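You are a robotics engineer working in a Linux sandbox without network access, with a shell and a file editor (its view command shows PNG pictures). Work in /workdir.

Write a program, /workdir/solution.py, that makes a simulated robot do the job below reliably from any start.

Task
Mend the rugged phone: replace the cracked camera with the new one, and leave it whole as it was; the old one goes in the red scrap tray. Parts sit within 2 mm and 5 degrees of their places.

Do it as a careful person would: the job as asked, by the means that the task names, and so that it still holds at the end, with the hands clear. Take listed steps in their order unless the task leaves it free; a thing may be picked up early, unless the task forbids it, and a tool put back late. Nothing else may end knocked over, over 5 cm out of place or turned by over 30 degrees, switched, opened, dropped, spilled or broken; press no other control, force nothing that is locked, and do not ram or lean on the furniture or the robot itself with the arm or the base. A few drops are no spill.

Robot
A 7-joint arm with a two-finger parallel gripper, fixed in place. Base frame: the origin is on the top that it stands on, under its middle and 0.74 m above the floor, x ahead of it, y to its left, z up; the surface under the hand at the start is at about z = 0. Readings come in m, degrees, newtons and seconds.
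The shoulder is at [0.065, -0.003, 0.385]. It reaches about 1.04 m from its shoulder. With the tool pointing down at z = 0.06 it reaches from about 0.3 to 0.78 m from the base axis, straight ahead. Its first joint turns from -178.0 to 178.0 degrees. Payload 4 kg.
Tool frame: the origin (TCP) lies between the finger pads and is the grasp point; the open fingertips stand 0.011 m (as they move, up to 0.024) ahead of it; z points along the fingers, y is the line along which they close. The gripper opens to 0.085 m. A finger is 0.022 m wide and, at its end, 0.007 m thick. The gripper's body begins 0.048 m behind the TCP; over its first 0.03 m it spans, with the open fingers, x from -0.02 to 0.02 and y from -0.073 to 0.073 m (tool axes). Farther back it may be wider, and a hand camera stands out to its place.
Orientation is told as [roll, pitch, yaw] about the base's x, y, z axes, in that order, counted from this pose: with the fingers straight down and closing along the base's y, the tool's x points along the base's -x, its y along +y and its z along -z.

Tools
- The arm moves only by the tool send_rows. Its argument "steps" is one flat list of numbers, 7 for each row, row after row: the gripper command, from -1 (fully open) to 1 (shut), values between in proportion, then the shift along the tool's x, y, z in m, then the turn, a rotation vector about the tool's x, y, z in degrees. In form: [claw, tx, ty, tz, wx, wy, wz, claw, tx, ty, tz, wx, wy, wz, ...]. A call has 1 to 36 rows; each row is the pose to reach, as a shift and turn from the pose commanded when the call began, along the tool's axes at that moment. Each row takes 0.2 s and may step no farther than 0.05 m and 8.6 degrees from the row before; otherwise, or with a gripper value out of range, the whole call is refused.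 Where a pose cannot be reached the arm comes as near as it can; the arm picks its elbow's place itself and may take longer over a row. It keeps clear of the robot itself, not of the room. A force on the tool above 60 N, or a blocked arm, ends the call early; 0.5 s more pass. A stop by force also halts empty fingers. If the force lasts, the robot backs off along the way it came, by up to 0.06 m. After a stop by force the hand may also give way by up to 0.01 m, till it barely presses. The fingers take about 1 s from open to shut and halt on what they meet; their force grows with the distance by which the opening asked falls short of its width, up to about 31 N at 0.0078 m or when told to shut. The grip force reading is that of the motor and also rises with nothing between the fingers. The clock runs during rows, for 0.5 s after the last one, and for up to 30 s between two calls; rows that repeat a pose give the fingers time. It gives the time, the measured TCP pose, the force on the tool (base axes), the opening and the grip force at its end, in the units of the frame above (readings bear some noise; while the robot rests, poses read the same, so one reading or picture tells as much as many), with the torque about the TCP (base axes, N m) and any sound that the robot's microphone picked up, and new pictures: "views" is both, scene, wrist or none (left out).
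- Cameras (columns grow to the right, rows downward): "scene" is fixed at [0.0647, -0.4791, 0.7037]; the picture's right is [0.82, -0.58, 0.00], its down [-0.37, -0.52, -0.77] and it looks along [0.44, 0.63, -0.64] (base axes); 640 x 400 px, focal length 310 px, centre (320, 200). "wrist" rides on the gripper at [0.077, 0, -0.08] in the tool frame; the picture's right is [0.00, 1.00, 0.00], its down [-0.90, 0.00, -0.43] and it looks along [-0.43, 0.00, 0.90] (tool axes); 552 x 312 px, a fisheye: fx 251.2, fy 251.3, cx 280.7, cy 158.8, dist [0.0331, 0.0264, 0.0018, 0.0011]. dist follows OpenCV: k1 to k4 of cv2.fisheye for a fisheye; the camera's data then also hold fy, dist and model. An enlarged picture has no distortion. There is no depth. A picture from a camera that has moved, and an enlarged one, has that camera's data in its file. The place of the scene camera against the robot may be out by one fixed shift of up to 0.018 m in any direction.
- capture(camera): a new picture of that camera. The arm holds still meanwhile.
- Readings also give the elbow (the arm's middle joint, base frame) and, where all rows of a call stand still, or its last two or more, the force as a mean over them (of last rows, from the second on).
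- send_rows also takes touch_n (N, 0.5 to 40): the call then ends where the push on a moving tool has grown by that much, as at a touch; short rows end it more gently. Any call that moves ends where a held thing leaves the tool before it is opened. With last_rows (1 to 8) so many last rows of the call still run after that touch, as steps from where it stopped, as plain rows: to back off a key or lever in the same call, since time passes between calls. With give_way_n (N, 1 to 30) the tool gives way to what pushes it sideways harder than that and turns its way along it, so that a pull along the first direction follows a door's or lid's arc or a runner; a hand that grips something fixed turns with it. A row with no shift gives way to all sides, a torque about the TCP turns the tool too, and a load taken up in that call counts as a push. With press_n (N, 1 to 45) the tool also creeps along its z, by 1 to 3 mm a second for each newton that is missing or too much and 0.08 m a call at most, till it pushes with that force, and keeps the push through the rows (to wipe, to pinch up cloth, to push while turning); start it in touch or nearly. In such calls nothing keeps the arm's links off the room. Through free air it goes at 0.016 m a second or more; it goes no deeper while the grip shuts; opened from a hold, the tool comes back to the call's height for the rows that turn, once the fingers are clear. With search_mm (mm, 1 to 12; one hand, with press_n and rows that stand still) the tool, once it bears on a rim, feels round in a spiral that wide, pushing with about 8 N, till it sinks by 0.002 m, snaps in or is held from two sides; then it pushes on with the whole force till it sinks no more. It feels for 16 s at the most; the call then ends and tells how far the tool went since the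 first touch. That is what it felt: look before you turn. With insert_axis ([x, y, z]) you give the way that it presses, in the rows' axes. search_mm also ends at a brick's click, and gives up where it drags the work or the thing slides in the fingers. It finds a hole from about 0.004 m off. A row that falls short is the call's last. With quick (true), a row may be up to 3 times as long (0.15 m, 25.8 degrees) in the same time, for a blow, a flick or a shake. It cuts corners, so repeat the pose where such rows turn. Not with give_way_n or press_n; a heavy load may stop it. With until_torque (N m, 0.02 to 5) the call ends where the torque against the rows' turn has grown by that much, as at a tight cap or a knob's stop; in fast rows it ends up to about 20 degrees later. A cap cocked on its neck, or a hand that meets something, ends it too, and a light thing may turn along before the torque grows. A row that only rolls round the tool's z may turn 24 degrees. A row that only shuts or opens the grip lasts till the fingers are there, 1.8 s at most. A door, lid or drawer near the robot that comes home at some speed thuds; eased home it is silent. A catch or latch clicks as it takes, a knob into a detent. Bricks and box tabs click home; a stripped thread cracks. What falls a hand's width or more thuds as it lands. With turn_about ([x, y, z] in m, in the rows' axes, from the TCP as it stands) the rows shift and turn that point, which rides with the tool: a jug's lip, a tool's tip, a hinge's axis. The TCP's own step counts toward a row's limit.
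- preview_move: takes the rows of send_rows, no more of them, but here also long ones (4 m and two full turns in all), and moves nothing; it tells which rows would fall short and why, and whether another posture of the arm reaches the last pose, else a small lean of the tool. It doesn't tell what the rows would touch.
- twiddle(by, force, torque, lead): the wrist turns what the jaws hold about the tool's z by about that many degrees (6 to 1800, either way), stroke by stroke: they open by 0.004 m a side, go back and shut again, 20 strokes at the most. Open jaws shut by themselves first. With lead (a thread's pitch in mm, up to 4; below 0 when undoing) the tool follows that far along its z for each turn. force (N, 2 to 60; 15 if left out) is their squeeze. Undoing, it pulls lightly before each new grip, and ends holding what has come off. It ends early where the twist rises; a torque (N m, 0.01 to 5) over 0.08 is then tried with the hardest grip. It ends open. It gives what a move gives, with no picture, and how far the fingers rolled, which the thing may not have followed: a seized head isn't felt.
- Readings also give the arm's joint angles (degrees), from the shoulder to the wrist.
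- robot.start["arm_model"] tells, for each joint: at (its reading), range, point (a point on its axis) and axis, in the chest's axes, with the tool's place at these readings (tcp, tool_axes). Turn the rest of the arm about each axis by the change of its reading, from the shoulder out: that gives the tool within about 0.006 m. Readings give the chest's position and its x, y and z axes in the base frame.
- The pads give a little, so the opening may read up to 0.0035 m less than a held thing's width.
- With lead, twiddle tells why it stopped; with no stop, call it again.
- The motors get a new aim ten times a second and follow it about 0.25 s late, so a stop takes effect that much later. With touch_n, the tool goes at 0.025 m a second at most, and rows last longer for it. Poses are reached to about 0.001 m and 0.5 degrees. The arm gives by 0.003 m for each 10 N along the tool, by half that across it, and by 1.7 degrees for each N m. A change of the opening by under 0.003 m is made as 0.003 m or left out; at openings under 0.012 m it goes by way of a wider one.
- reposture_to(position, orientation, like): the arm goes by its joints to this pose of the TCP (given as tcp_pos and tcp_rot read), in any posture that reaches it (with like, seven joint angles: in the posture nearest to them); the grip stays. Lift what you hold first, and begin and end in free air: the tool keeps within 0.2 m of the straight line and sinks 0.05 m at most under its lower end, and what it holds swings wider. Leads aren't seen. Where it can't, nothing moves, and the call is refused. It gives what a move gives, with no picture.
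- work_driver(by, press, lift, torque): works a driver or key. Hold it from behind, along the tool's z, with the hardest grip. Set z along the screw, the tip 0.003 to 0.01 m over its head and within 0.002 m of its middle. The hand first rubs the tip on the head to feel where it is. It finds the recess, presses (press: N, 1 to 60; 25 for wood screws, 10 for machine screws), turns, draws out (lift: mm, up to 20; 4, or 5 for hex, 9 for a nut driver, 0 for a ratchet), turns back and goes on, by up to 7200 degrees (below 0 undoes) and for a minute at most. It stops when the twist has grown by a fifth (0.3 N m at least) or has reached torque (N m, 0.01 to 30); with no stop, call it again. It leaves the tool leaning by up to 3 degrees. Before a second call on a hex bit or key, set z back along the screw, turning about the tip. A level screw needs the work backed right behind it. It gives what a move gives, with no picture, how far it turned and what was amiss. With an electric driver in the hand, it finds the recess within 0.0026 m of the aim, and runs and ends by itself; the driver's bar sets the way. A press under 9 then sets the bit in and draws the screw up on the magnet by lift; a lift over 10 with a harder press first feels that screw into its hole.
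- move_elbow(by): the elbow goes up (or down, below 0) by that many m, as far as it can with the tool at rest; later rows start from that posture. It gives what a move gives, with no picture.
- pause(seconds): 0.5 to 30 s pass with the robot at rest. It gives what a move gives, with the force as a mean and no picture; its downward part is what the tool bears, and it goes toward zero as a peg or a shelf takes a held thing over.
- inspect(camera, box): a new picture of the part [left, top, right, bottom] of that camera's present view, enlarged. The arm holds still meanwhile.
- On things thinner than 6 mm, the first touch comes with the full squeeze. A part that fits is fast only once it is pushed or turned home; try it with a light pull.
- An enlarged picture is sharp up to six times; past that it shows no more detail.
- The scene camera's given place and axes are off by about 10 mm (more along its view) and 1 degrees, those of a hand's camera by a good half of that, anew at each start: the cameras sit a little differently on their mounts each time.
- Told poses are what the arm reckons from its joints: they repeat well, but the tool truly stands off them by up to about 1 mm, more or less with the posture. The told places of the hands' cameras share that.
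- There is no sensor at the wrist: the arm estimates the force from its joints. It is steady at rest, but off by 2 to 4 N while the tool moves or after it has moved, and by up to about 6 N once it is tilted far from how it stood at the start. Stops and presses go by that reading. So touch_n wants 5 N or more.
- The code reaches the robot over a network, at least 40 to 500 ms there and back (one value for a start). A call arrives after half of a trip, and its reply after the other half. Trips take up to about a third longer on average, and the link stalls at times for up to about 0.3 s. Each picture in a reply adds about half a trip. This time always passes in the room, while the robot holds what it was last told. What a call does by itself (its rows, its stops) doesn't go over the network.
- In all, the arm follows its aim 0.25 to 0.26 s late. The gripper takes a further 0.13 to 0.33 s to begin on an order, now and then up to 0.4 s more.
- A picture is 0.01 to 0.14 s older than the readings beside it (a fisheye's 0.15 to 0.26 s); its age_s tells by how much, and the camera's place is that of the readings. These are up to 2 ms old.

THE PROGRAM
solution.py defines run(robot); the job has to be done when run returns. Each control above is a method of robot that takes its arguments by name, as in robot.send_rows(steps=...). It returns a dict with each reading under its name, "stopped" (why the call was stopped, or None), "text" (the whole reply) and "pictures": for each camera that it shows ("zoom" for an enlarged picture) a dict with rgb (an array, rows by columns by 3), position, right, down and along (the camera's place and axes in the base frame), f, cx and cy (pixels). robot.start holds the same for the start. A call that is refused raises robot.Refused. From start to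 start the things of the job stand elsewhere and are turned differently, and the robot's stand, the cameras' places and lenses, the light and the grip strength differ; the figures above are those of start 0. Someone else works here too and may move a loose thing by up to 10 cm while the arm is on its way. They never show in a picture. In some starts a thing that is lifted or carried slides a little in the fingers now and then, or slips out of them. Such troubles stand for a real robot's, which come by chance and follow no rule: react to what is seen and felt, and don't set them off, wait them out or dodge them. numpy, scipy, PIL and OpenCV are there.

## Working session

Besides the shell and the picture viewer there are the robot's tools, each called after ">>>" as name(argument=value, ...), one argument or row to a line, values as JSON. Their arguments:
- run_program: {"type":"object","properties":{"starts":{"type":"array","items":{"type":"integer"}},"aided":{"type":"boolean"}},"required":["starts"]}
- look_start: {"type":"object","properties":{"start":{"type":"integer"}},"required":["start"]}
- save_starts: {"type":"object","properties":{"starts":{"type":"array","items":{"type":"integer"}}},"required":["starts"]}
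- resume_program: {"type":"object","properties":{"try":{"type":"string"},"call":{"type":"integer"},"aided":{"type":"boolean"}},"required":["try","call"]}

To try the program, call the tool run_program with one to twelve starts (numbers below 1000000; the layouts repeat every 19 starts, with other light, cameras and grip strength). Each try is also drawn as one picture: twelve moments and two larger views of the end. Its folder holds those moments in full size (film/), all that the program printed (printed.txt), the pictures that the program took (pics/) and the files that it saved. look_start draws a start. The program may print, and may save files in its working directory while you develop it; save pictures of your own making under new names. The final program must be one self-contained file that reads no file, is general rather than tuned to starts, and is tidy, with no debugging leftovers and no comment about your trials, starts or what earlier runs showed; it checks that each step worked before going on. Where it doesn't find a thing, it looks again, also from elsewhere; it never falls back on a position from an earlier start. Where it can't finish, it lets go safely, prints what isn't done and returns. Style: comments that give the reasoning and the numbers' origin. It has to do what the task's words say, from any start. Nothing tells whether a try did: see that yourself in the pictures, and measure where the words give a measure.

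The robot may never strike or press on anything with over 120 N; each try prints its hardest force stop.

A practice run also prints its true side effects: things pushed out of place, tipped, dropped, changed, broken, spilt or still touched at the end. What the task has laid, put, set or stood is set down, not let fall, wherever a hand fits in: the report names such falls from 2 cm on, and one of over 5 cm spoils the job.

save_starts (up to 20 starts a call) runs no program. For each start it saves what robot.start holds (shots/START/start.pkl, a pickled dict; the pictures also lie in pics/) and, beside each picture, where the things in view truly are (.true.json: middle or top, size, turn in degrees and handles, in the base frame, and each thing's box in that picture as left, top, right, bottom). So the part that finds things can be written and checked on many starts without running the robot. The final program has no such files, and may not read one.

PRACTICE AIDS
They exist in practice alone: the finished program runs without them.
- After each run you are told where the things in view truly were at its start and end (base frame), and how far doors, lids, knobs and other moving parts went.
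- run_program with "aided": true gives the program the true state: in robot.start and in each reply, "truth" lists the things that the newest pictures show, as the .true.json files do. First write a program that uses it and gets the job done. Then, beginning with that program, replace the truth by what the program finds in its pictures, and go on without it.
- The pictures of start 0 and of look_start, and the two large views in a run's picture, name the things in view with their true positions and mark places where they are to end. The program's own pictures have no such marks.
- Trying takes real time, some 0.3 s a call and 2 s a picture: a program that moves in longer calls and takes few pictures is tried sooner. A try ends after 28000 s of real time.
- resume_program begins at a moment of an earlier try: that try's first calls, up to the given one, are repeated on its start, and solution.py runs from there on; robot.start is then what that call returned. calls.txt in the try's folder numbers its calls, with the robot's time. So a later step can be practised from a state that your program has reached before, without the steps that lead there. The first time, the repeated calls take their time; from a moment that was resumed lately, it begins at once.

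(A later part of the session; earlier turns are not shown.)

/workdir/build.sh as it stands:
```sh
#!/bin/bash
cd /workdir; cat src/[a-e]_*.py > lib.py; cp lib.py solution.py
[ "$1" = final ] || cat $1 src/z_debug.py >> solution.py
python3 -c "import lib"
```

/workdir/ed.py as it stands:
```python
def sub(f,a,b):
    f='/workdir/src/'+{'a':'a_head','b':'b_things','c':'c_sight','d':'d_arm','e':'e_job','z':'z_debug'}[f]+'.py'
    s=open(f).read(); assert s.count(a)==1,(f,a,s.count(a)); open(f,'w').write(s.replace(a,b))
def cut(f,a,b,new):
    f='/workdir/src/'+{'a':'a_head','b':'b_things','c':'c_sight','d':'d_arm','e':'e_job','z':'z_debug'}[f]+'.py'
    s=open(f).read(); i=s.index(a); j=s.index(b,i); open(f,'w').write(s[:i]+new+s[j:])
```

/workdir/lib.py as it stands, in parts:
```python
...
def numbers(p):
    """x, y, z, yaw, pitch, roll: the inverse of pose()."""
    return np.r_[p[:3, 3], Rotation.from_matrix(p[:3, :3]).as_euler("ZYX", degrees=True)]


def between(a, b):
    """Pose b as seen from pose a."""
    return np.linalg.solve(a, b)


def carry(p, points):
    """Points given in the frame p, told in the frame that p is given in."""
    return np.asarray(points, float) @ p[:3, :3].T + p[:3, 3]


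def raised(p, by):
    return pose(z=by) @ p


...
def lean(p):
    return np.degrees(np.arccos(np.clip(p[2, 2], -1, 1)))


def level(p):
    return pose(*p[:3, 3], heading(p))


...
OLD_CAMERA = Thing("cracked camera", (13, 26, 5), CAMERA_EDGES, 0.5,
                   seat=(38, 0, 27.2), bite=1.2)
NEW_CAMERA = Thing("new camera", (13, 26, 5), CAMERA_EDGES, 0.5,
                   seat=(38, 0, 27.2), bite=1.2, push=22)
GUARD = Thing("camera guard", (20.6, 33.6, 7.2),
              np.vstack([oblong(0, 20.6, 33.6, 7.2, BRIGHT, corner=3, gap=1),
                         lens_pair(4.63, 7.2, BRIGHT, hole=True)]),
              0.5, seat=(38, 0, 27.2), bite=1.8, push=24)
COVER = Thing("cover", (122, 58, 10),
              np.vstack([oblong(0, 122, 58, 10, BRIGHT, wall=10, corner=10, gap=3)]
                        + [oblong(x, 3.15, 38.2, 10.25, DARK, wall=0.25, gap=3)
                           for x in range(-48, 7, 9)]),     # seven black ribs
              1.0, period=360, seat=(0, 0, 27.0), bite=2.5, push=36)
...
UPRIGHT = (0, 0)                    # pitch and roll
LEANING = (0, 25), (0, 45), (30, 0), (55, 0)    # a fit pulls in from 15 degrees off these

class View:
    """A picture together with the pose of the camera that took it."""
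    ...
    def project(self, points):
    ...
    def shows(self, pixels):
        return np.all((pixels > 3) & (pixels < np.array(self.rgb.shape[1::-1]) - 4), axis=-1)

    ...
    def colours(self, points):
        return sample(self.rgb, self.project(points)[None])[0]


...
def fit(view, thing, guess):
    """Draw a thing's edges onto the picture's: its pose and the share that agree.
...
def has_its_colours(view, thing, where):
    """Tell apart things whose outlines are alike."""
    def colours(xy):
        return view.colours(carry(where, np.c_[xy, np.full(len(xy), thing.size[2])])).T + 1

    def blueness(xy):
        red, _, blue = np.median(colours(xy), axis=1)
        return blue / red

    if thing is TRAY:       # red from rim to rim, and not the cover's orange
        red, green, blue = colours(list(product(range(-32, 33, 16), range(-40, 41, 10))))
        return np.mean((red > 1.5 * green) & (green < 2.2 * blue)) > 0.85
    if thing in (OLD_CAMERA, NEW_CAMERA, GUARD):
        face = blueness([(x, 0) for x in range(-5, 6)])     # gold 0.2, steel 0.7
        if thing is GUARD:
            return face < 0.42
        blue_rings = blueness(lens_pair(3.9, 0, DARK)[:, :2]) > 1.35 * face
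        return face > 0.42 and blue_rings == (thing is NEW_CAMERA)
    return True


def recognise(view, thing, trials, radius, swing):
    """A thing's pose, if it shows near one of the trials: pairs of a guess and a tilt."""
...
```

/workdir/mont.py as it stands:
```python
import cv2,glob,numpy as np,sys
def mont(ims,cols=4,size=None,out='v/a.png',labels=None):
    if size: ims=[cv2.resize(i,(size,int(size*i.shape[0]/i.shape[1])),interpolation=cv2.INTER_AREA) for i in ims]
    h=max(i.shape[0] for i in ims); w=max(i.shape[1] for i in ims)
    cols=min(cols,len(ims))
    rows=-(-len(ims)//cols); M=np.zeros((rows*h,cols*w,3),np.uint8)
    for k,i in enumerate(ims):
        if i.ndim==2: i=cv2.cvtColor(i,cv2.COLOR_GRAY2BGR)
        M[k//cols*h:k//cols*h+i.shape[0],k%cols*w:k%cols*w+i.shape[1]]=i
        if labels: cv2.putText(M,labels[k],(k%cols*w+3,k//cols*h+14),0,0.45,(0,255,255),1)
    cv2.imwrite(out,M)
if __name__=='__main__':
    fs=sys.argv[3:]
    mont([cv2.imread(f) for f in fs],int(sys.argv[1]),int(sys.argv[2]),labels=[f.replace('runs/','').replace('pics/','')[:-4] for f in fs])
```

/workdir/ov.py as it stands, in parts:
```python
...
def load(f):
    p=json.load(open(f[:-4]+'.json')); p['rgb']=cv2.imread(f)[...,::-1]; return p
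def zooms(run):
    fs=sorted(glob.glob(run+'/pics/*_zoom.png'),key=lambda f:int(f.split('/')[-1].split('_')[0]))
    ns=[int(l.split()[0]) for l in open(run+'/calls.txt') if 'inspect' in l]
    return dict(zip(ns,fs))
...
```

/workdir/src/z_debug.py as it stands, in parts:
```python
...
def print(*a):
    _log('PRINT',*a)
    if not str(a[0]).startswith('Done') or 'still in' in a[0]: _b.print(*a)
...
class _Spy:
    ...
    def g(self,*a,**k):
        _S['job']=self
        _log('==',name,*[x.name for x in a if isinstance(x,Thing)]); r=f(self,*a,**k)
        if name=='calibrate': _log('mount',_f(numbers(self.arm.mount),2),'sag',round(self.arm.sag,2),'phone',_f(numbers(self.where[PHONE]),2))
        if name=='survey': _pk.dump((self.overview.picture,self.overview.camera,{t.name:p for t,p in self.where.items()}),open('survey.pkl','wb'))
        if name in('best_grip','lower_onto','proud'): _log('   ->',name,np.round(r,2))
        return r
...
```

>>> run_program(
  starts=[0,3,4,6,9,12],
  aided=true,
)

```text
start 0: the program ran to its end; ended at 485 s after 277 calls; force stops 0; side effects: none; picture: runs/021_start0/film.png
truly, at the start (base frame, m): clamped phone middle [0.592, 0.258, 0.019], turned -138.0 degrees; new camera middle [0.701, 0.295, 0.017], turned -138.0 degrees; rugged cover middle [0.592, 0.258, 0.032], turned -138.0 degrees; scrap top [0.507, 0.128, 0.009], turned -138.0 degrees; green job board middle [0.592, 0.258, 0.007], turned -138.0 degrees
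truly, at the end (base frame, m): clamped phone middle [0.594, 0.259, 0.019], turned -138.0 degrees; new camera middle [0.619, 0.231, 0.03], turned -138.0 degrees; camera guard middle [0.619, 0.23, 0.031], turned -138.0 degrees; rugged cover middle [0.594, 0.259, 0.032], turned -138.0 degrees; cracked camera middle [0.519, 0.14, 0.012], turned -136.0 degrees; scrap top [0.508, 0.129, 0.009], turned -138.0 degrees; red scrap tray middle [0.508, 0.129, 0.015], turned -138.0 degrees; long battery middle [0.448, 0.019, 0.016], turned -135.0 degrees; green job board middle [0.593, 0.259, 0.007], turned -138.0 degrees; new screen middle [0.343, 0.018, 0.016], turned -135.0 degrees; red silicone pad middle [0.447, -0.086, 0.017], turned -135.0 degrees; parts board middle [0.382, -0.047, 0.007], turned -135.0 degrees; blue silicone pad middle [0.279, -0.046, 0.016], turned -135.0 degrees; leaflet middle [0.848, 0.152, 0.133], turned -139.0 degrees; open handset middle [0.383, -0.15, 0.017], turned -135.0 degrees
Once more, since INJECTED drop of cover.
Once more, since INJECTED drop of camera guard.
Once more, since INJECTED drop of cracked camera.
Once more, since INJECTED drop of new camera.
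Once more, since INJECTED drop of camera guard.
Once more, since INJECTED drop of cover.
Done: seeing that the cracked camera is still in the tray.

start 3: the program ran to its end; ended at 412 s after 247 calls; force stops 0; side effects: none; picture: runs/021_start3/film.png
truly, at the start (base frame, m): clamped phone middle [0.207, 0.574, 0.019], turned -88.0 degrees; new camera middle [0.248, 0.681, 0.017], turned -88.0 degrees; camera guard middle [0.245, 0.575, 0.031], turned -88.0 degrees; rugged cover middle [0.207, 0.574, 0.032], turned -88.0 degrees; cracked camera middle [0.245, 0.575, 0.03], turned -88.0 degrees; scrap top [0.253, 0.425, 0.009], turned -88.0 degrees; red scrap tray middle [0.253, 0.425, 0.015], turned -88.0 degrees; long battery middle [0.253, 0.28, 0.016], turned -90.0 degrees; green job board middle [0.207, 0.574, 0.007], turned -88.0 degrees; new screen middle [0.18, 0.205, 0.016], turned -90.0 degrees; red silicone pad middle [0.327, 0.205, 0.017], turned -90.0 degrees; parts board middle [0.253, 0.187, 0.007], turned -90.0 degrees; leaflet middle [0.47, 0.611, 0.133], turned -84.0 degrees; blue silicone pad middle [0.18, 0.115, 0.016], turned -90.0 degrees; open handset middle [0.327, 0.115, 0.017], turned -90.0 degrees
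truly, at the end (base frame, m): clamped phone middle [0.208, 0.575, 0.019], turned -88.0 degrees; new camera middle [0.246, 0.577, 0.03], turned -88.0 degrees; camera guard middle [0.246, 0.577, 0.031], turned -88.0 degrees; rugged cover middle [0.165, 0.574, 0.032], turned 92.0 degrees; cracked camera middle [0.253, 0.426, 0.012], turned -88.0 degrees; scrap top [0.253, 0.426, 0.009], turned -88.0 degrees; red scrap tray middle [0.253, 0.426, 0.015], turned -88.0 degrees; long battery middle [0.253, 0.28, 0.016], turned -90.0 degrees; green job board middle [0.207, 0.574, 0.007], turned -88.0 degrees; new screen middle [0.18, 0.205, 0.016], turned -90.0 degrees; red silicone pad middle [0.327, 0.205, 0.017], turned -90.0 degrees; parts board middle [0.253, 0.187, 0.007], turned -90.0 degrees; leaflet middle [0.47, 0.611, 0.133], turned -84.0 degrees; blue silicone pad middle [0.18, 0.115, 0.016], turned -90.0 degrees; open handset middle [0.327, 0.115, 0.017], turned -90.0 degrees
Once more, since INJECTED drop of cover.
Once more, since INJECTED drop of new camera.
Once more, since INJECTED drop of camera guard.
Once more, since INJECTED drop of cover.
Done: seeing that the cracked camera is still in the tray.

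start 4: the program ran to its end; ended at 357 s after 228 calls; force stops 0; side effects: none; picture: runs/021_start4/film.png
truly, at the start (base frame, m): clamped phone middle [0.561, -0.183, 0.019], turned -162.0 degrees; new camera middle [0.675, -0.194, 0.017], turned -162.0 degrees; camera guard middle [0.573, -0.22, 0.031], turned -162.0 degrees; rugged cover middle [0.561, -0.183, 0.032], turned -162.0 degrees; scrap top [0.431, -0.267, 0.009], turned -162.0 degrees; long battery middle [0.28, -0.253, 0.016], turned 180.0 degrees; red silicone pad middle [0.205, -0.327, 0.017], turned 180.0 degrees; red scrap tray middle [0.431, -0.267, 0.015], turned -162.0 degrees; parts board middle [0.187, -0.253, 0.007], turned 180.0 degrees; new screen middle [0.205, -0.18, 0.016], turned 180.0 degrees; open handset middle [0.115, -0.327, 0.017], turned 180.0 degrees; blue silicone pad middle [0.115, -0.18, 0.016], turned 180.0 degrees; leaflet middle [0.618, -0.473, 0.133], turned -175.0 degrees; green job board middle [0.561, -0.183, 0.007], turned -162.0 degrees; leaflet middle [-0.005, -0.514, 0.133], turned 180.0 degrees; press base middle [-0.005, -0.245, 0.025], turned 180.0 degrees
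truly, at the end (base frame, m): clamped phone middle [0.562, -0.184, 0.019], turned -162.0 degrees; new camera middle [0.574, -0.22, 0.03], turned -162.0 degrees; camera guard middle [0.574, -0.22, 0.031], turned -162.0 degrees; rugged cover middle [0.562, -0.184, 0.032], turned -162.0 degrees; cracked camera middle [0.441, -0.264, 0.012], turned -162.0 degrees; scrap top [0.431, -0.267, 0.009], turned -162.0 degrees; red scrap tray middle [0.431, -0.267, 0.015], turned -162.0 degrees; long battery middle [0.28, -0.253, 0.016], turned 180.0 degrees; green job board middle [0.562, -0.184, 0.007], turned -162.0 degrees; red silicone pad middle [0.205, -0.327, 0.017], turned 180.0 degrees; new screen middle [0.205, -0.18, 0.016], turned 180.0 degrees; leaflet middle [0.618, -0.473, 0.133], turned -175.0 degrees; parts board middle [0.187, -0.253, 0.007], turned 180.0 degrees; open handset middle [0.115, -0.327, 0.017], turned 180.0 degrees; blue silicone pad middle [0.115, -0.18, 0.016], turned 180.0 degrees
Once more, since INJECTED drop of cracked camera.
Once more, since INJECTED drop of new camera.
Once more, since the cover is no longer where it was.
Once more, since INJECTED drop of cover.
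Done: seeing that the cracked camera is still in the tray.

start 6: the program ran to its end; ended at 448 s after 292 calls; force stops 0; side effects: none; picture: runs/021_start6/film.png
truly, at the start (base frame, m): clamped phone middle [0.569, 0.261, 0.019], turned -129.0 degrees; new camera middle [0.669, 0.316, 0.017], turned -129.0 degrees; rugged cover middle [0.569, 0.261, 0.032], turned -129.0 degrees; scrap top [0.507, 0.119, 0.009], turned -129.0 degrees; green job board middle [0.569, 0.261, 0.007], turned -129.0 degrees; red scrap tray middle [0.507, 0.119, 0.015], turned -129.0 degrees; new screen middle [0.272, 0.018, 0.016], turned -135.0 degrees; long battery middle [0.377, 0.019, 0.016], turned -135.0 degrees
truly, at the end (base frame, m): clamped phone middle [0.57, 0.262, 0.019], turned -128.0 degrees; new camera middle [0.6, 0.238, 0.03], turned -129.0 degrees; camera guard middle [0.6, 0.238, 0.031], turned -129.0 degrees; rugged cover middle [0.537, 0.288, 0.032], turned 52.0 degrees; cracked camera middle [0.508, 0.12, 0.012], turned -130.0 degrees; scrap top [0.507, 0.119, 0.009], turned -128.0 degrees; red scrap tray middle [0.507, 0.119, 0.015], turned -128.0 degrees; long battery middle [0.377, 0.019, 0.016], turned -135.0 degrees; green job board middle [0.569, 0.262, 0.007], turned -128.0 degrees; red silicone pad middle [0.376, -0.086, 0.017], turned -135.0 degrees; leaflet middle [0.78, 0.089, 0.133], turned -133.0 degrees; new screen middle [0.272, 0.018, 0.016], turned -135.0 degrees; parts board middle [0.311, -0.047, 0.007], turned -135.0 degrees; open handset middle [0.313, -0.15, 0.017], turned -135.0 degrees; blue silicone pad middle [0.209, -0.046, 0.016], turned -135.0 degrees
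Once more, since INJECTED drop of cover.
Once more, since INJECTED drop of camera guard.
Once more, since INJECTED drop of cracked camera.
Once more, since INJECTED drop of new camera.
Once more, since INJECTED drop of camera guard.
Once more, since INJECTED drop of cover.
Done: seeing that the cracked camera is still in the tray.

start 9: the program ran to its end; ended at 451 s after 169 calls; force stops 0; side effects: none; picture: runs/021_start9/film.png
truly, at the start (base frame, m): clamped phone middle [0.668, 0.33, 0.019], turned -124.0 degrees; new camera middle [0.764, 0.391, 0.017], turned -124.0 degrees; camera guard middle [0.699, 0.308, 0.031], turned -124.0 degrees; rugged cover middle [0.668, 0.33, 0.032], turned -124.0 degrees; scrap top [0.616, 0.183, 0.009], turned -124.0 degrees; red scrap tray middle [0.616, 0.183, 0.015], turned -124.0 degrees; green job board middle [0.668, 0.33, 0.007], turned -124.0 degrees; long battery middle [0.483, 0.054, 0.016], turned -135.0 degrees; new screen middle [0.378, 0.053, 0.016], turned -135.0 degrees; parts board middle [0.417, -0.011, 0.007], turned -135.0 degrees
truly, at the end (base frame, m): clamped phone middle [0.668, 0.33, 0.019], turned -124.0 degrees; new camera middle [0.764, 0.391, 0.017], turned -124.0 degrees; camera guard middle [0.582, 0.267, 0.009], turned -124.0 degrees; rugged cover middle [0.478, 0.46, 0.005], turned 56.0 degrees; cracked camera middle [0.652, 0.264, 0.008], turned -49.0 degrees; scrap top [0.616, 0.183, 0.009], turned -124.0 degrees; red scrap tray middle [0.616, 0.183, 0.015], turned -124.0 degrees; green job board middle [0.668, 0.33, 0.007], turned -124.0 degrees; long battery middle [0.483, 0.054, 0.016], turned -135.0 degrees; new screen middle [0.378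, 0.053, 0.016], turned -135.0 degrees
Once more, since INJECTED drop of cover.
Once more, since INJECTED drop of camera guard.
Once more, since INJECTED drop of cracked camera.
Stopping, since the cracked camera is nowhere to be seen. Not done: scrapping the cracked camera, fitting the new camera, refitting the guard, refitting the cover, seeing that the cracked camera is still in the tray.

start 12: the program ran to its end; ended at 406 s after 281 calls; force stops 0; side effects: none; picture: runs/021_start12/film.png
truly, at the start (base frame, m): clamped phone middle [0.516, 0.146, 0.019], turned -139.0 degrees; new camera middle [0.624, 0.182, 0.017], turned -139.0 degrees; camera guard middle [0.541, 0.118, 0.031], turned -139.0 degrees; rugged cover middle [0.516, 0.146, 0.032], turned -139.0 degrees; cracked camera middle [0.541, 0.118, 0.03], turned -139.0 degrees; scrap top [0.429, 0.017, 0.009], turned -139.0 degrees; green job board middle [0.516, 0.146, 0.007], turned -139.0 degrees; red scrap tray middle [0.429, 0.017, 0.015], turned -139.0 degrees
truly, at the end (base frame, m): clamped phone middle [0.516, 0.146, 0.019], turned -139.0 degrees; new camera middle [0.542, 0.118, 0.03], turned -139.0 degrees; camera guard middle [0.542, 0.118, 0.031], turned -138.0 degrees; rugged cover middle [0.516, 0.146, 0.032], turned -139.0 degrees; cracked camera middle [0.429, 0.018, 0.012], turned -138.0 degrees; scrap top [0.43, 0.017, 0.009], turned -139.0 degrees; red scrap tray middle [0.43, 0.017, 0.015], turned -139.0 degrees; long battery middle [0.342, -0.087, 0.016], turned -135.0 degrees; green job board middle [0.516, 0.146, 0.007], turned -139.0 degrees; new screen middle [0.237, -0.088, 0.016], turned -135.0 degrees; red silicone pad middle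 [0.341, -0.192, 0.017], turned -135.0 degrees; parts board middle [0.276, -0.153, 0.007], turned -135.0 degrees; leaflet middle [0.737, -0.028, 0.133], turned -131.0 degrees; blue silicone pad middle [0.173, -0.152, 0.016], turned -135.0 degrees; open handset middle [0.277, -0.256, 0.017], turned -135.0 degrees
Once more, since INJECTED drop of cover.
Once more, since the part slipped out of the fingers.
Once more, since INJECTED drop of camera guard.
Once more, since INJECTED drop of cracked camera.
Once more, since INJECTED drop of new camera.
Once more, since INJECTED drop of camera guard.
Once more, since INJECTED drop of cover.
Done: seeing that the cracked camera is still in the tray.
```

```bash
cd /workdir && grep -E "see (cover|phone)|PRINT|best_grip \[|proud|HEARD" runs/021_start3/log.txt | cut -c1-200 | sed -n '7,200p' | grep -v "new camera\|guard"; python3 - <<'E'
import cv2,numpy as np
ims=[cv2.imread(f'/workdir/runs/021_start{s}/film.png')[600:] for s in (3,9)]
cv2.imwrite('/workdir/v/a.png',np.vstack(ims))
E
```

```text
PRINT Done: finding the phone and its parts.
34    see cover [0.93, 0.74, 0.78] [-0.09 0.27 27.14 0.01 -0.11 0.14]  r25 0.7s
   -> best_grip [0 0 0]
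37    see cover [0.92, 0.79, 0.78] [0.02 0.15 27.00 0.02 0.11 0.09]  r8 0.1s
40 send 9  t 63.7 [0.5 0.7 61.3 -0.0 0.0 -0.2] F [-1.1, -1.1, -0.9] w 58.0 j4,7 72.6 99.6  HEARD pop 
41    see cover [0.93, 0.74, 0.71] [0.28 1.59 39.16 0.01 0.17 0.15] hand [-0.24 0.96 -22.10 0.04 0.16 0.35] r10 0.1s
PRINT Once more, since INJECTED drop of cover.
49    see cover [0.55, 0.56, 0.42, 0.64, 0.78, 0.67, 0.16, 0.16, 0.15, 0.53, 0.21, 0.43, 0.17, 0.2, 0.15, 0.8, 0.72, 0.68, 0.37, 0.7, 0.8] [-110.32 1.56 8.78 178.14 18.98 -0.57]  r25 5.0s
   -> best_grip [0 0 0]
53    see cover [0.79, 0.72, 0.69, 0.72, 0.8, 0.79] [-110.23 1.55 9.45 178.26 18.68 -0.39]  r8 0.1s
57    see cover [0.79, 0.69, 0.67, 0.79, 0.79, 0.19, 0.68, 0.79, 0.52, 0.59, 0.4, 0.24] [-110.74 3.25 20.50 177.46 19.59 -0.91] hand [0.48 -1.29 -21.69 -0.48 0.79 -0.15] r10 0.4s
61    see cover [0.8, 0.69, 0.67, 0.19, 0.23, 0.19, 0.68, 0.79, 0.24, 0.13, 0.41, 0.24] [-187.37 2.37 41.97 -0.05 0.01 0.02] hand [0.39 0.90 -21.41 -0.53 0.61 -0.28] r10 0.2s
66    see cover [0.76, 0.67, 0.68] [-188.63 0.22 -0.31 -0.05 -0.12 0.06]  r8 0.1s
PRINT Done: taking off the cover.
   -> best_grip [0 0 0]
76 send 9  t 134.2 [37.7 -0.0 64.6 -0.0 -0.2 -0.2] F [-0.9, -2.7, -0.8] w 33.5 j4,7 69.6 101.7  HEARD pop 
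   -> best_grip [0 0 0]
96 send 2  t 163.9 [38.4 -0.1 52.6 -0.4 0.0 0.4] F [-1.0, -4.3, 0.5] w 26.0 j4,7 70.1 100.4  HEARD pop 
PRINT Done: scrapping the cracked camera.
   -> best_grip [0 0 0]
   -> best_grip [-90   0   0]
   -> best_grip [0 0 0]
152    see phone [0.92, 0.11, 0.55] [-0.11 0.32 -0.34 0.03 0.09 0.02]  r8 0.1s
157 send 26 {'touch_n': 22} t 267.2 [38.5 -0.4 53.1 0.3 0.1 -0.5] F [0.7, -3.1, -0.1] w 26.0 j4,7 68.6 97.4 stopped in row 15: the force on the tool changed HEARD snap 
   -> proud -0.17
   -> best_grip [0 0 0]
   -> best_grip [0 0 0]
190    see phone [0.96, 0.56, 0.08] [0.30 0.35 0.22 0.03 0.08 0.02]  r8 0.1s
195 send 28 {'touch_n': 24} t 322.6 [38.1 -0.6 52.0 0.2 0.3 0.4] F [-0.3, -2.1, -0.7] w 33.5 j4,7 69.9 97.3 stopped in row 17: the force on the tool changed HEARD snap 
   -> proud -0.07
201    see cover [0.78, 0.71, 0.62, 0.69, 0.78, 0.62, 0.76, 0.65, 0.7, 0.69, 0.61, 0.58, 0.43, 0.24, 0.24, 0.36, 0.29, 0.3, 0.16, 0.29, 0.16] [-189.04 0.04 -0.06 -0.15 -0.28 0.02]  r25 4.1s
   -> best_grip [0 0 0]
204    see cover [0.77, 0.7, 0.68] [-189.04 -0.05 -0.03 -0.11 -0.15 0.10]  r8 0.1s
208    see cover [0.82, 0.68, 0.67] [-189.37 1.05 11.69 0.22 -0.26 0.14] hand [-0.24 0.65 -22.21 0.51 -0.36 -0.06] r10 0.1s
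209    see cover [0.81, 0.69, 0.68] [-189.36 0.94 11.59 0.22 -0.31 0.14] hand [-0.22 0.53 -22.31 0.51 -0.41 -0.06] r10 0.1s
PRINT Once more, since INJECTED drop of cover.
216    see cover [0.8, 0.72, 0.68, 0.71, 0.58, 0.69, 0.78, 0.65, 0.71, 0.7, 0.61, 0.62, 0.25, 0.24, 0.24, 0.31, 0.28, 0.25, 0.3, 0.29, 0.19] [-186.60 6.44 0.07 6.66 -0.32 0.12]  r25 4.7s
   -> best_grip [0 0 0]
219    see cover [0.79, 0.72, 0.7] [-186.52 6.20 0.02 6.65 -0.10 0.06]  r8 0.1s
223    see cover [0.79, 0.69, 0.67, 0.79, 0.19, 0.18, 0.69, 0.8, 0.35, 0.37, 0.2, 0.79] [-186.42 6.63 11.72 7.00 -0.08 0.14] hand [-0.01 0.71 -21.48 0.39 -0.18 0.14] r10 0.4s
224    see cover [0.76, 0.69, 0.65, 0.2, 0.77, 0.11, 0.67, 0.78, 0.52, 0.68, 0.23, 0.24] [-186.41 6.60 11.72 6.99 -0.10 0.13] hand [-0.00 0.68 -21.48 0.38 -0.20 0.13] r10 0.4s
227    see phone [0.92, 0.56, 0.11] [-0.02 0.26 -0.06 0.08 0.17 0.11]  r8 0.1s
229    see cover [0.79, 0.67, 0.66, 0.19, 0.26, 0.16, 0.67, 0.78, 0.68, 0.66, 0.58, 0.32] [0.32 -0.05 41.52 -0.33 -0.05 0.21] hand [0.03 0.58 -20.95 0.34 -0.15 0.21] r10 0.4s
== proud cover
235    see cover [0.78, 0.67, 0.7] [-0.43 0.13 27.18 0.14 -0.09 0.12]  r8 0.1s
   -> proud -0.02
== proud cover
241    see cover [0.8, 0.71, 0.68] [-0.27 0.66 26.99 0.11 0.05 0.08]  r8 0.1s
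   -> proud -0.21
PRINT Done: refitting the cover.
PRINT Done: seeing that the cracked camera is still in the tray.
```

View /workdir/v/a.png

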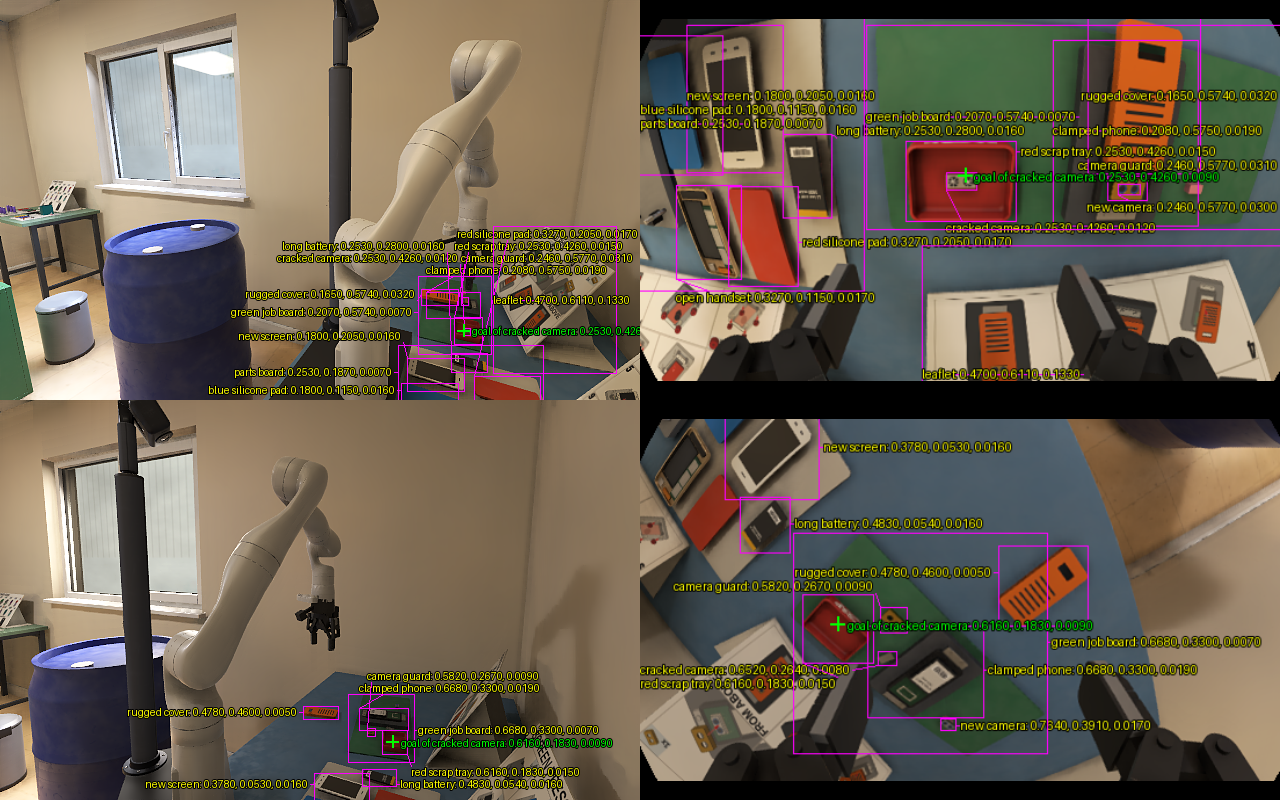

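```bash
cd /workdir && grep -B12 -A8 "slipped" runs/021_start12/log.txt | cut -c1-190; cat > tc.py <<'E'
import sys,glob,pickle
from ov import *
R=[]
for run in sorted(glob.glob('runs/020_*')):
    Z=zooms(run); F=pickle.load(open(run+'/fits.pkl','rb'))
    for n in sorted({f[0] for f in F if f[1]=='cover'}):
        f=max((f for f in F if f[0]==n),key=lambda f:f[6])
        v=View(load(Z[n]),f[2]); row=[]
        for x in (-56,-48,6,15,56):
            pts=carry(f[5],[(x,y,10) for y in range(-12,13,4)])
            c=np.median(v.colours(pts),axis=0)+1
            row+= [c[0]/np.median(v.colours(carry(f[5],[(x,0,10) for x in np.arange(-43.5,5,9)]))[:,0]),c[0]/c[1],v.shows(v.project(pts)).mean()]
        R.append(row)
        if row[0]<0.6 or row[12]<0.6 or row[3]>0.5 or row[6]>.5: print(run,n,np.round(row,2))
R=np.array(R); np.set_printoptions(linewidth=200); print(len(R)); print(np.percentile(R,[0,2,50,98,100],axis=0).round(2))
E
python3 tc.py
```

```text
   -> best_grip [0 0 0]
35 send 4  t 51.0 [-0.5 0.3 69.1 0.0 -0.1 -0.1] F [-1.6, 1.2, 2.6] w 85.1 j4,7 100.1 114.2   
36 send 2  t 52.7 [-0.4 0.3 69.1 0.0 -0.1 -0.1] F [-1.7, 1.2, 2.7] w 66.6 j4,7 100.1 114.2   
37    see cover [0.94, 0.71, 0.71] [0.02 -0.07 27.11 -0.01 -0.05 0.01]  r8 0.2s
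38 send 7 {'touch_n': 8} t 55.0 [0.5 0.1 48.7 0.0 -0.1 -0.1] F [-2.5, -0.3, 1.3] w 66.6 j4,7 99.9 114.1   
39 send 2  t 57.1 [0.3 0.1 49.0 0.0 -0.1 0.1] F [-1.2, 1.0, 1.9] w 57.9 j4,7 100.2 114.2   
40 send 4  t 58.5 [-0.1 -0.5 55.7 0.0 -0.1 0.2] F [-1.9, 2.3, 0.1] w 57.9 j4,7 100.4 114.1  HEARD pop 
41 send 3  t 59.7 [1.1 0.8 60.9 0.0 -0.1 0.2] F [-1.5, 1.3, -0.2] w 67.8 j4,7 100.1 114.1   
42 send 2  t 61.9 [1.0 0.8 61.6 0.0 -0.1 0.2] F [-2.1, 0.7, 3.2] w 0.0 j4,7 100.1 114.1   
PRINT Once more, since INJECTED drop of cover.
== recover
43 send 3  t 62.8 [1.0 0.7 64.8 0.0 -0.1 0.2] F [-2.4, 2.0, -0.1] w 0.0 j4,7 100.2 114.0 stopped in row 3: the held thing left the tool;   
PRINT Once more, since the part slipped out of the fingers.
== recover
44 send 3  t 64.0 [0.9 0.6 65.8 0.0 -0.1 0.2] F [-2.3, 2.3, -0.4] w 0.0 j4,7 100.2 114.0   
== take_off cover
== find cover
45 send 2  t 66.2 [0.9 0.5 65.7 0.0 -0.1 0.2] F [-2.3, 2.3, -0.4] w 85.1 j4,7 100.2 114.0   
46 send 4  t 67.6 [19.7 1.3 130.6 0.0 -0.1 0.2] F [-3.7, 1.2, -0.1] w 85.1 j4,7 97.8 115.1   
47    see cover [0.85, 0.64, 0.65] [-0.04 0.62 28.05 -0.36 -0.31 0.00]  r25 0.7s
== pick cover
runs/020_start32 152 [0.28 1.15 1.   0.27 1.1  1.   0.99 2.15 1.   0.98 2.17 1.   0.36 0.83
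 1.  ]
219
[[0.28 1.15 1.   0.22 1.05 1.   0.17 1.04 1.   0.74 1.77 1.   0.36 0.83 1.  ]
 [1.   1.68 1.   0.23 1.07 1.   0.17 1.06 1.   0.78 1.87 1.   0.84 1.9  1.  ]
 [1.03 2.09 1.   0.26 1.14 1.   0.22 1.14 1.   0.94 2.2  1.   0.94 2.23 1.  ]
 [1.11 2.24 1.   0.35 1.47 1.   0.31 1.8  1.   1.01 2.36 1.   1.   2.44 1.  ]
 [1.12 2.29 1.   0.43 1.87 1.   0.99 2.19 1.   1.03 2.42 1.   1.02 2.47 1.  ]]
```

```bash
cd /workdir && python3 - <<'E'
from ed import *
sub('c','''    if thing in (OLD_CAMERA, NEW_CAMERA, GUARD):''','''    if thing is COVER:      # its ribs alone would also fit end for end, or one rib along
        (red, green, _), (ribs, _, _) = (
            np.median([colours([(x, y) for x in along]) for y in range(-12, 13, 4)], axis=0)
            for along in ((-56, 15, 56), (-48, 6)))
        return np.all(red > 1.35 * green) and ribs.max() < 0.7 * red.min()  # truly 2 and 0.3
    if thing in (OLD_CAMERA, NEW_CAMERA, GUARD):''')
sub('c','LEANING = (0, 25), (0, 45), (30, 0), (55, 0)    # a fit pulls in from 15 degrees off these','LEANING = (0, 25), (0, 45), (15, 0), (30, 0), (55, 0)   # a fit pulls in from between these')
E
./build.sh; cat > tc.py <<'E'
import sys,glob,pickle
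from ov import *
for run in sorted(glob.glob('runs/021_*')):
    Z=zooms(run); F=pickle.load(open(run+'/fits.pkl','rb'))
    for n in sorted({f[0] for f in F if f[1]=='cover'}):
        fs=[f for f in F if f[0]==n]
        f=max(fs,key=lambda f:f[6])
        if lean(f[5])<3 or len(fs)<13: continue
        v=View(load(Z[n]),f[2]); g=level(fs[0][3]); 
        c=v.camera; d=c[:3,2]; g[:2,3]=(c[:3,3]+d*(g[2,3]+10-c[2,3])/d[2])[:2]
        step=0.06*between(v.camera,g)[2,3]
        r=recognise(v,COVER,[(raised(g,r),UPRIGHT) for r in (0,step,-step)]+[(g,t) for t in LEANING],25,180)
        print(run,n,numbers(f[5]).round(1),round(f[6],2),None if r is None else (numbers(r).round(1),fit(v,COVER,r)[1]))
E
python3 tc.py
```

```text
runs/021_start3 49 [  96.4  572.4    8.8 -179.8   19.    -0.6] 0.8 None
runs/021_start6 49 [4.638e+02 3.459e+02 4.800e+00 1.424e+02 1.630e+01 1.000e-01] 0.74 None
```

```bash
cd /workdir && python3 ov.py 3 430 runs/021_start3 49 runs/021_start6 49 runs/021_start9 49; grep "see cover" runs/021_start9/log.txt | sed -n '10,12p' | cut -c1-250
```

```text
59    see cover [0.14, 0.51, 0.53, 0.76, 0.67, 0.64, 0.16, 0.19, 0.23, 0.56, 0.38, 0.33, 0.22, 0.19, 0.26] [-86.41 -0.48 26.62 -179.73 0.23 0.06]  r25 3.8s
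63    see cover [0.73, 0.69, 0.66] [-86.68 -0.32 27.12 -179.73 -0.21 0.11]  r8 0.1s
67    see cover [0.75, 0.67, 0.65, 0.53, 0.76, 0.29, 0.68, 0.77, 0.45, 0.43, 0.75, 0.26] [-86.44 0.31 37.97 179.19 0.81 0.01] hand [-0.91 -0.77 -22.62 -1.04 0.81 0.11] r10 0.2sTraceback (most recent call last):
  File "/workdir/ov.py", line 23, in <module>
    n=int(a); f=best(run,n); p=load(Z[n])
                                    ~^^^
KeyError: 49
```

View /workdir/v/a.png

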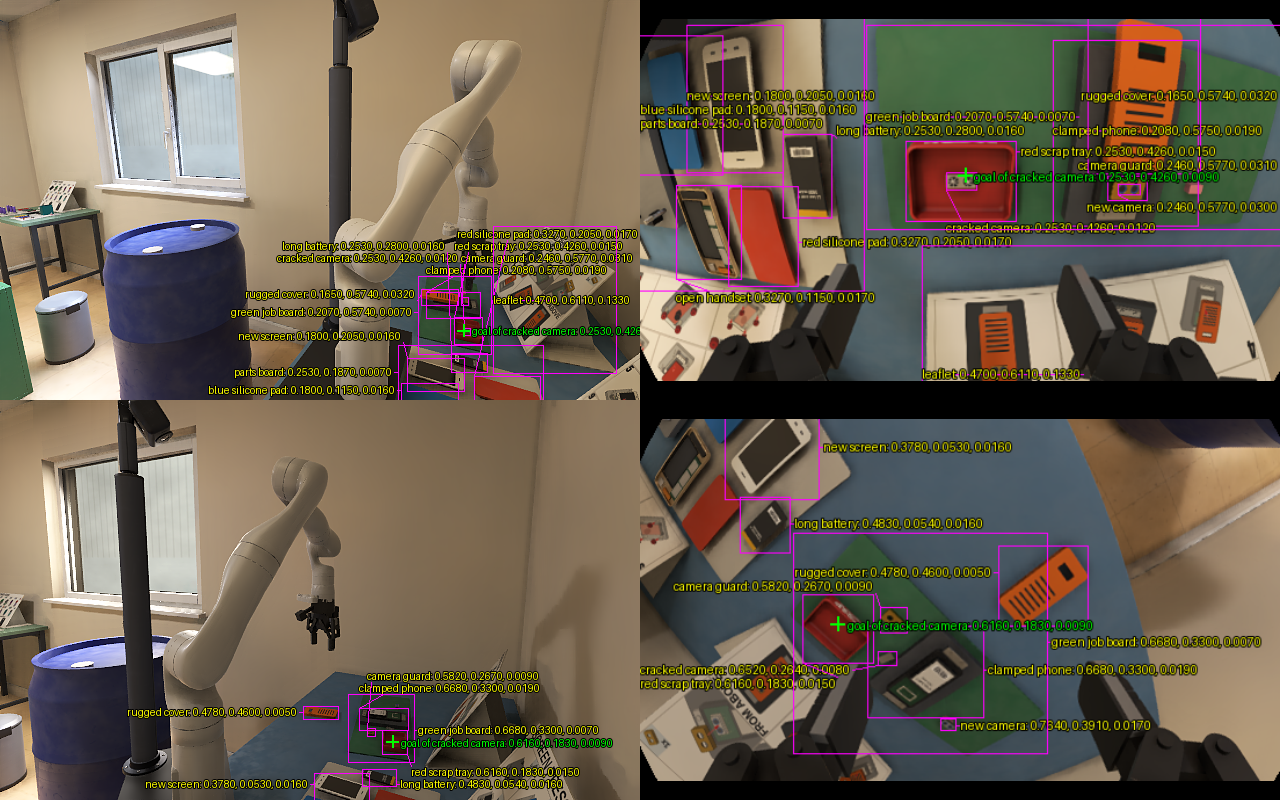

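```bash
cd /workdir && python3 ov.py 3 400 runs/021_start3 49 runs/021_start6 49 runs/021_start9 59
```

```text
(no output)
```

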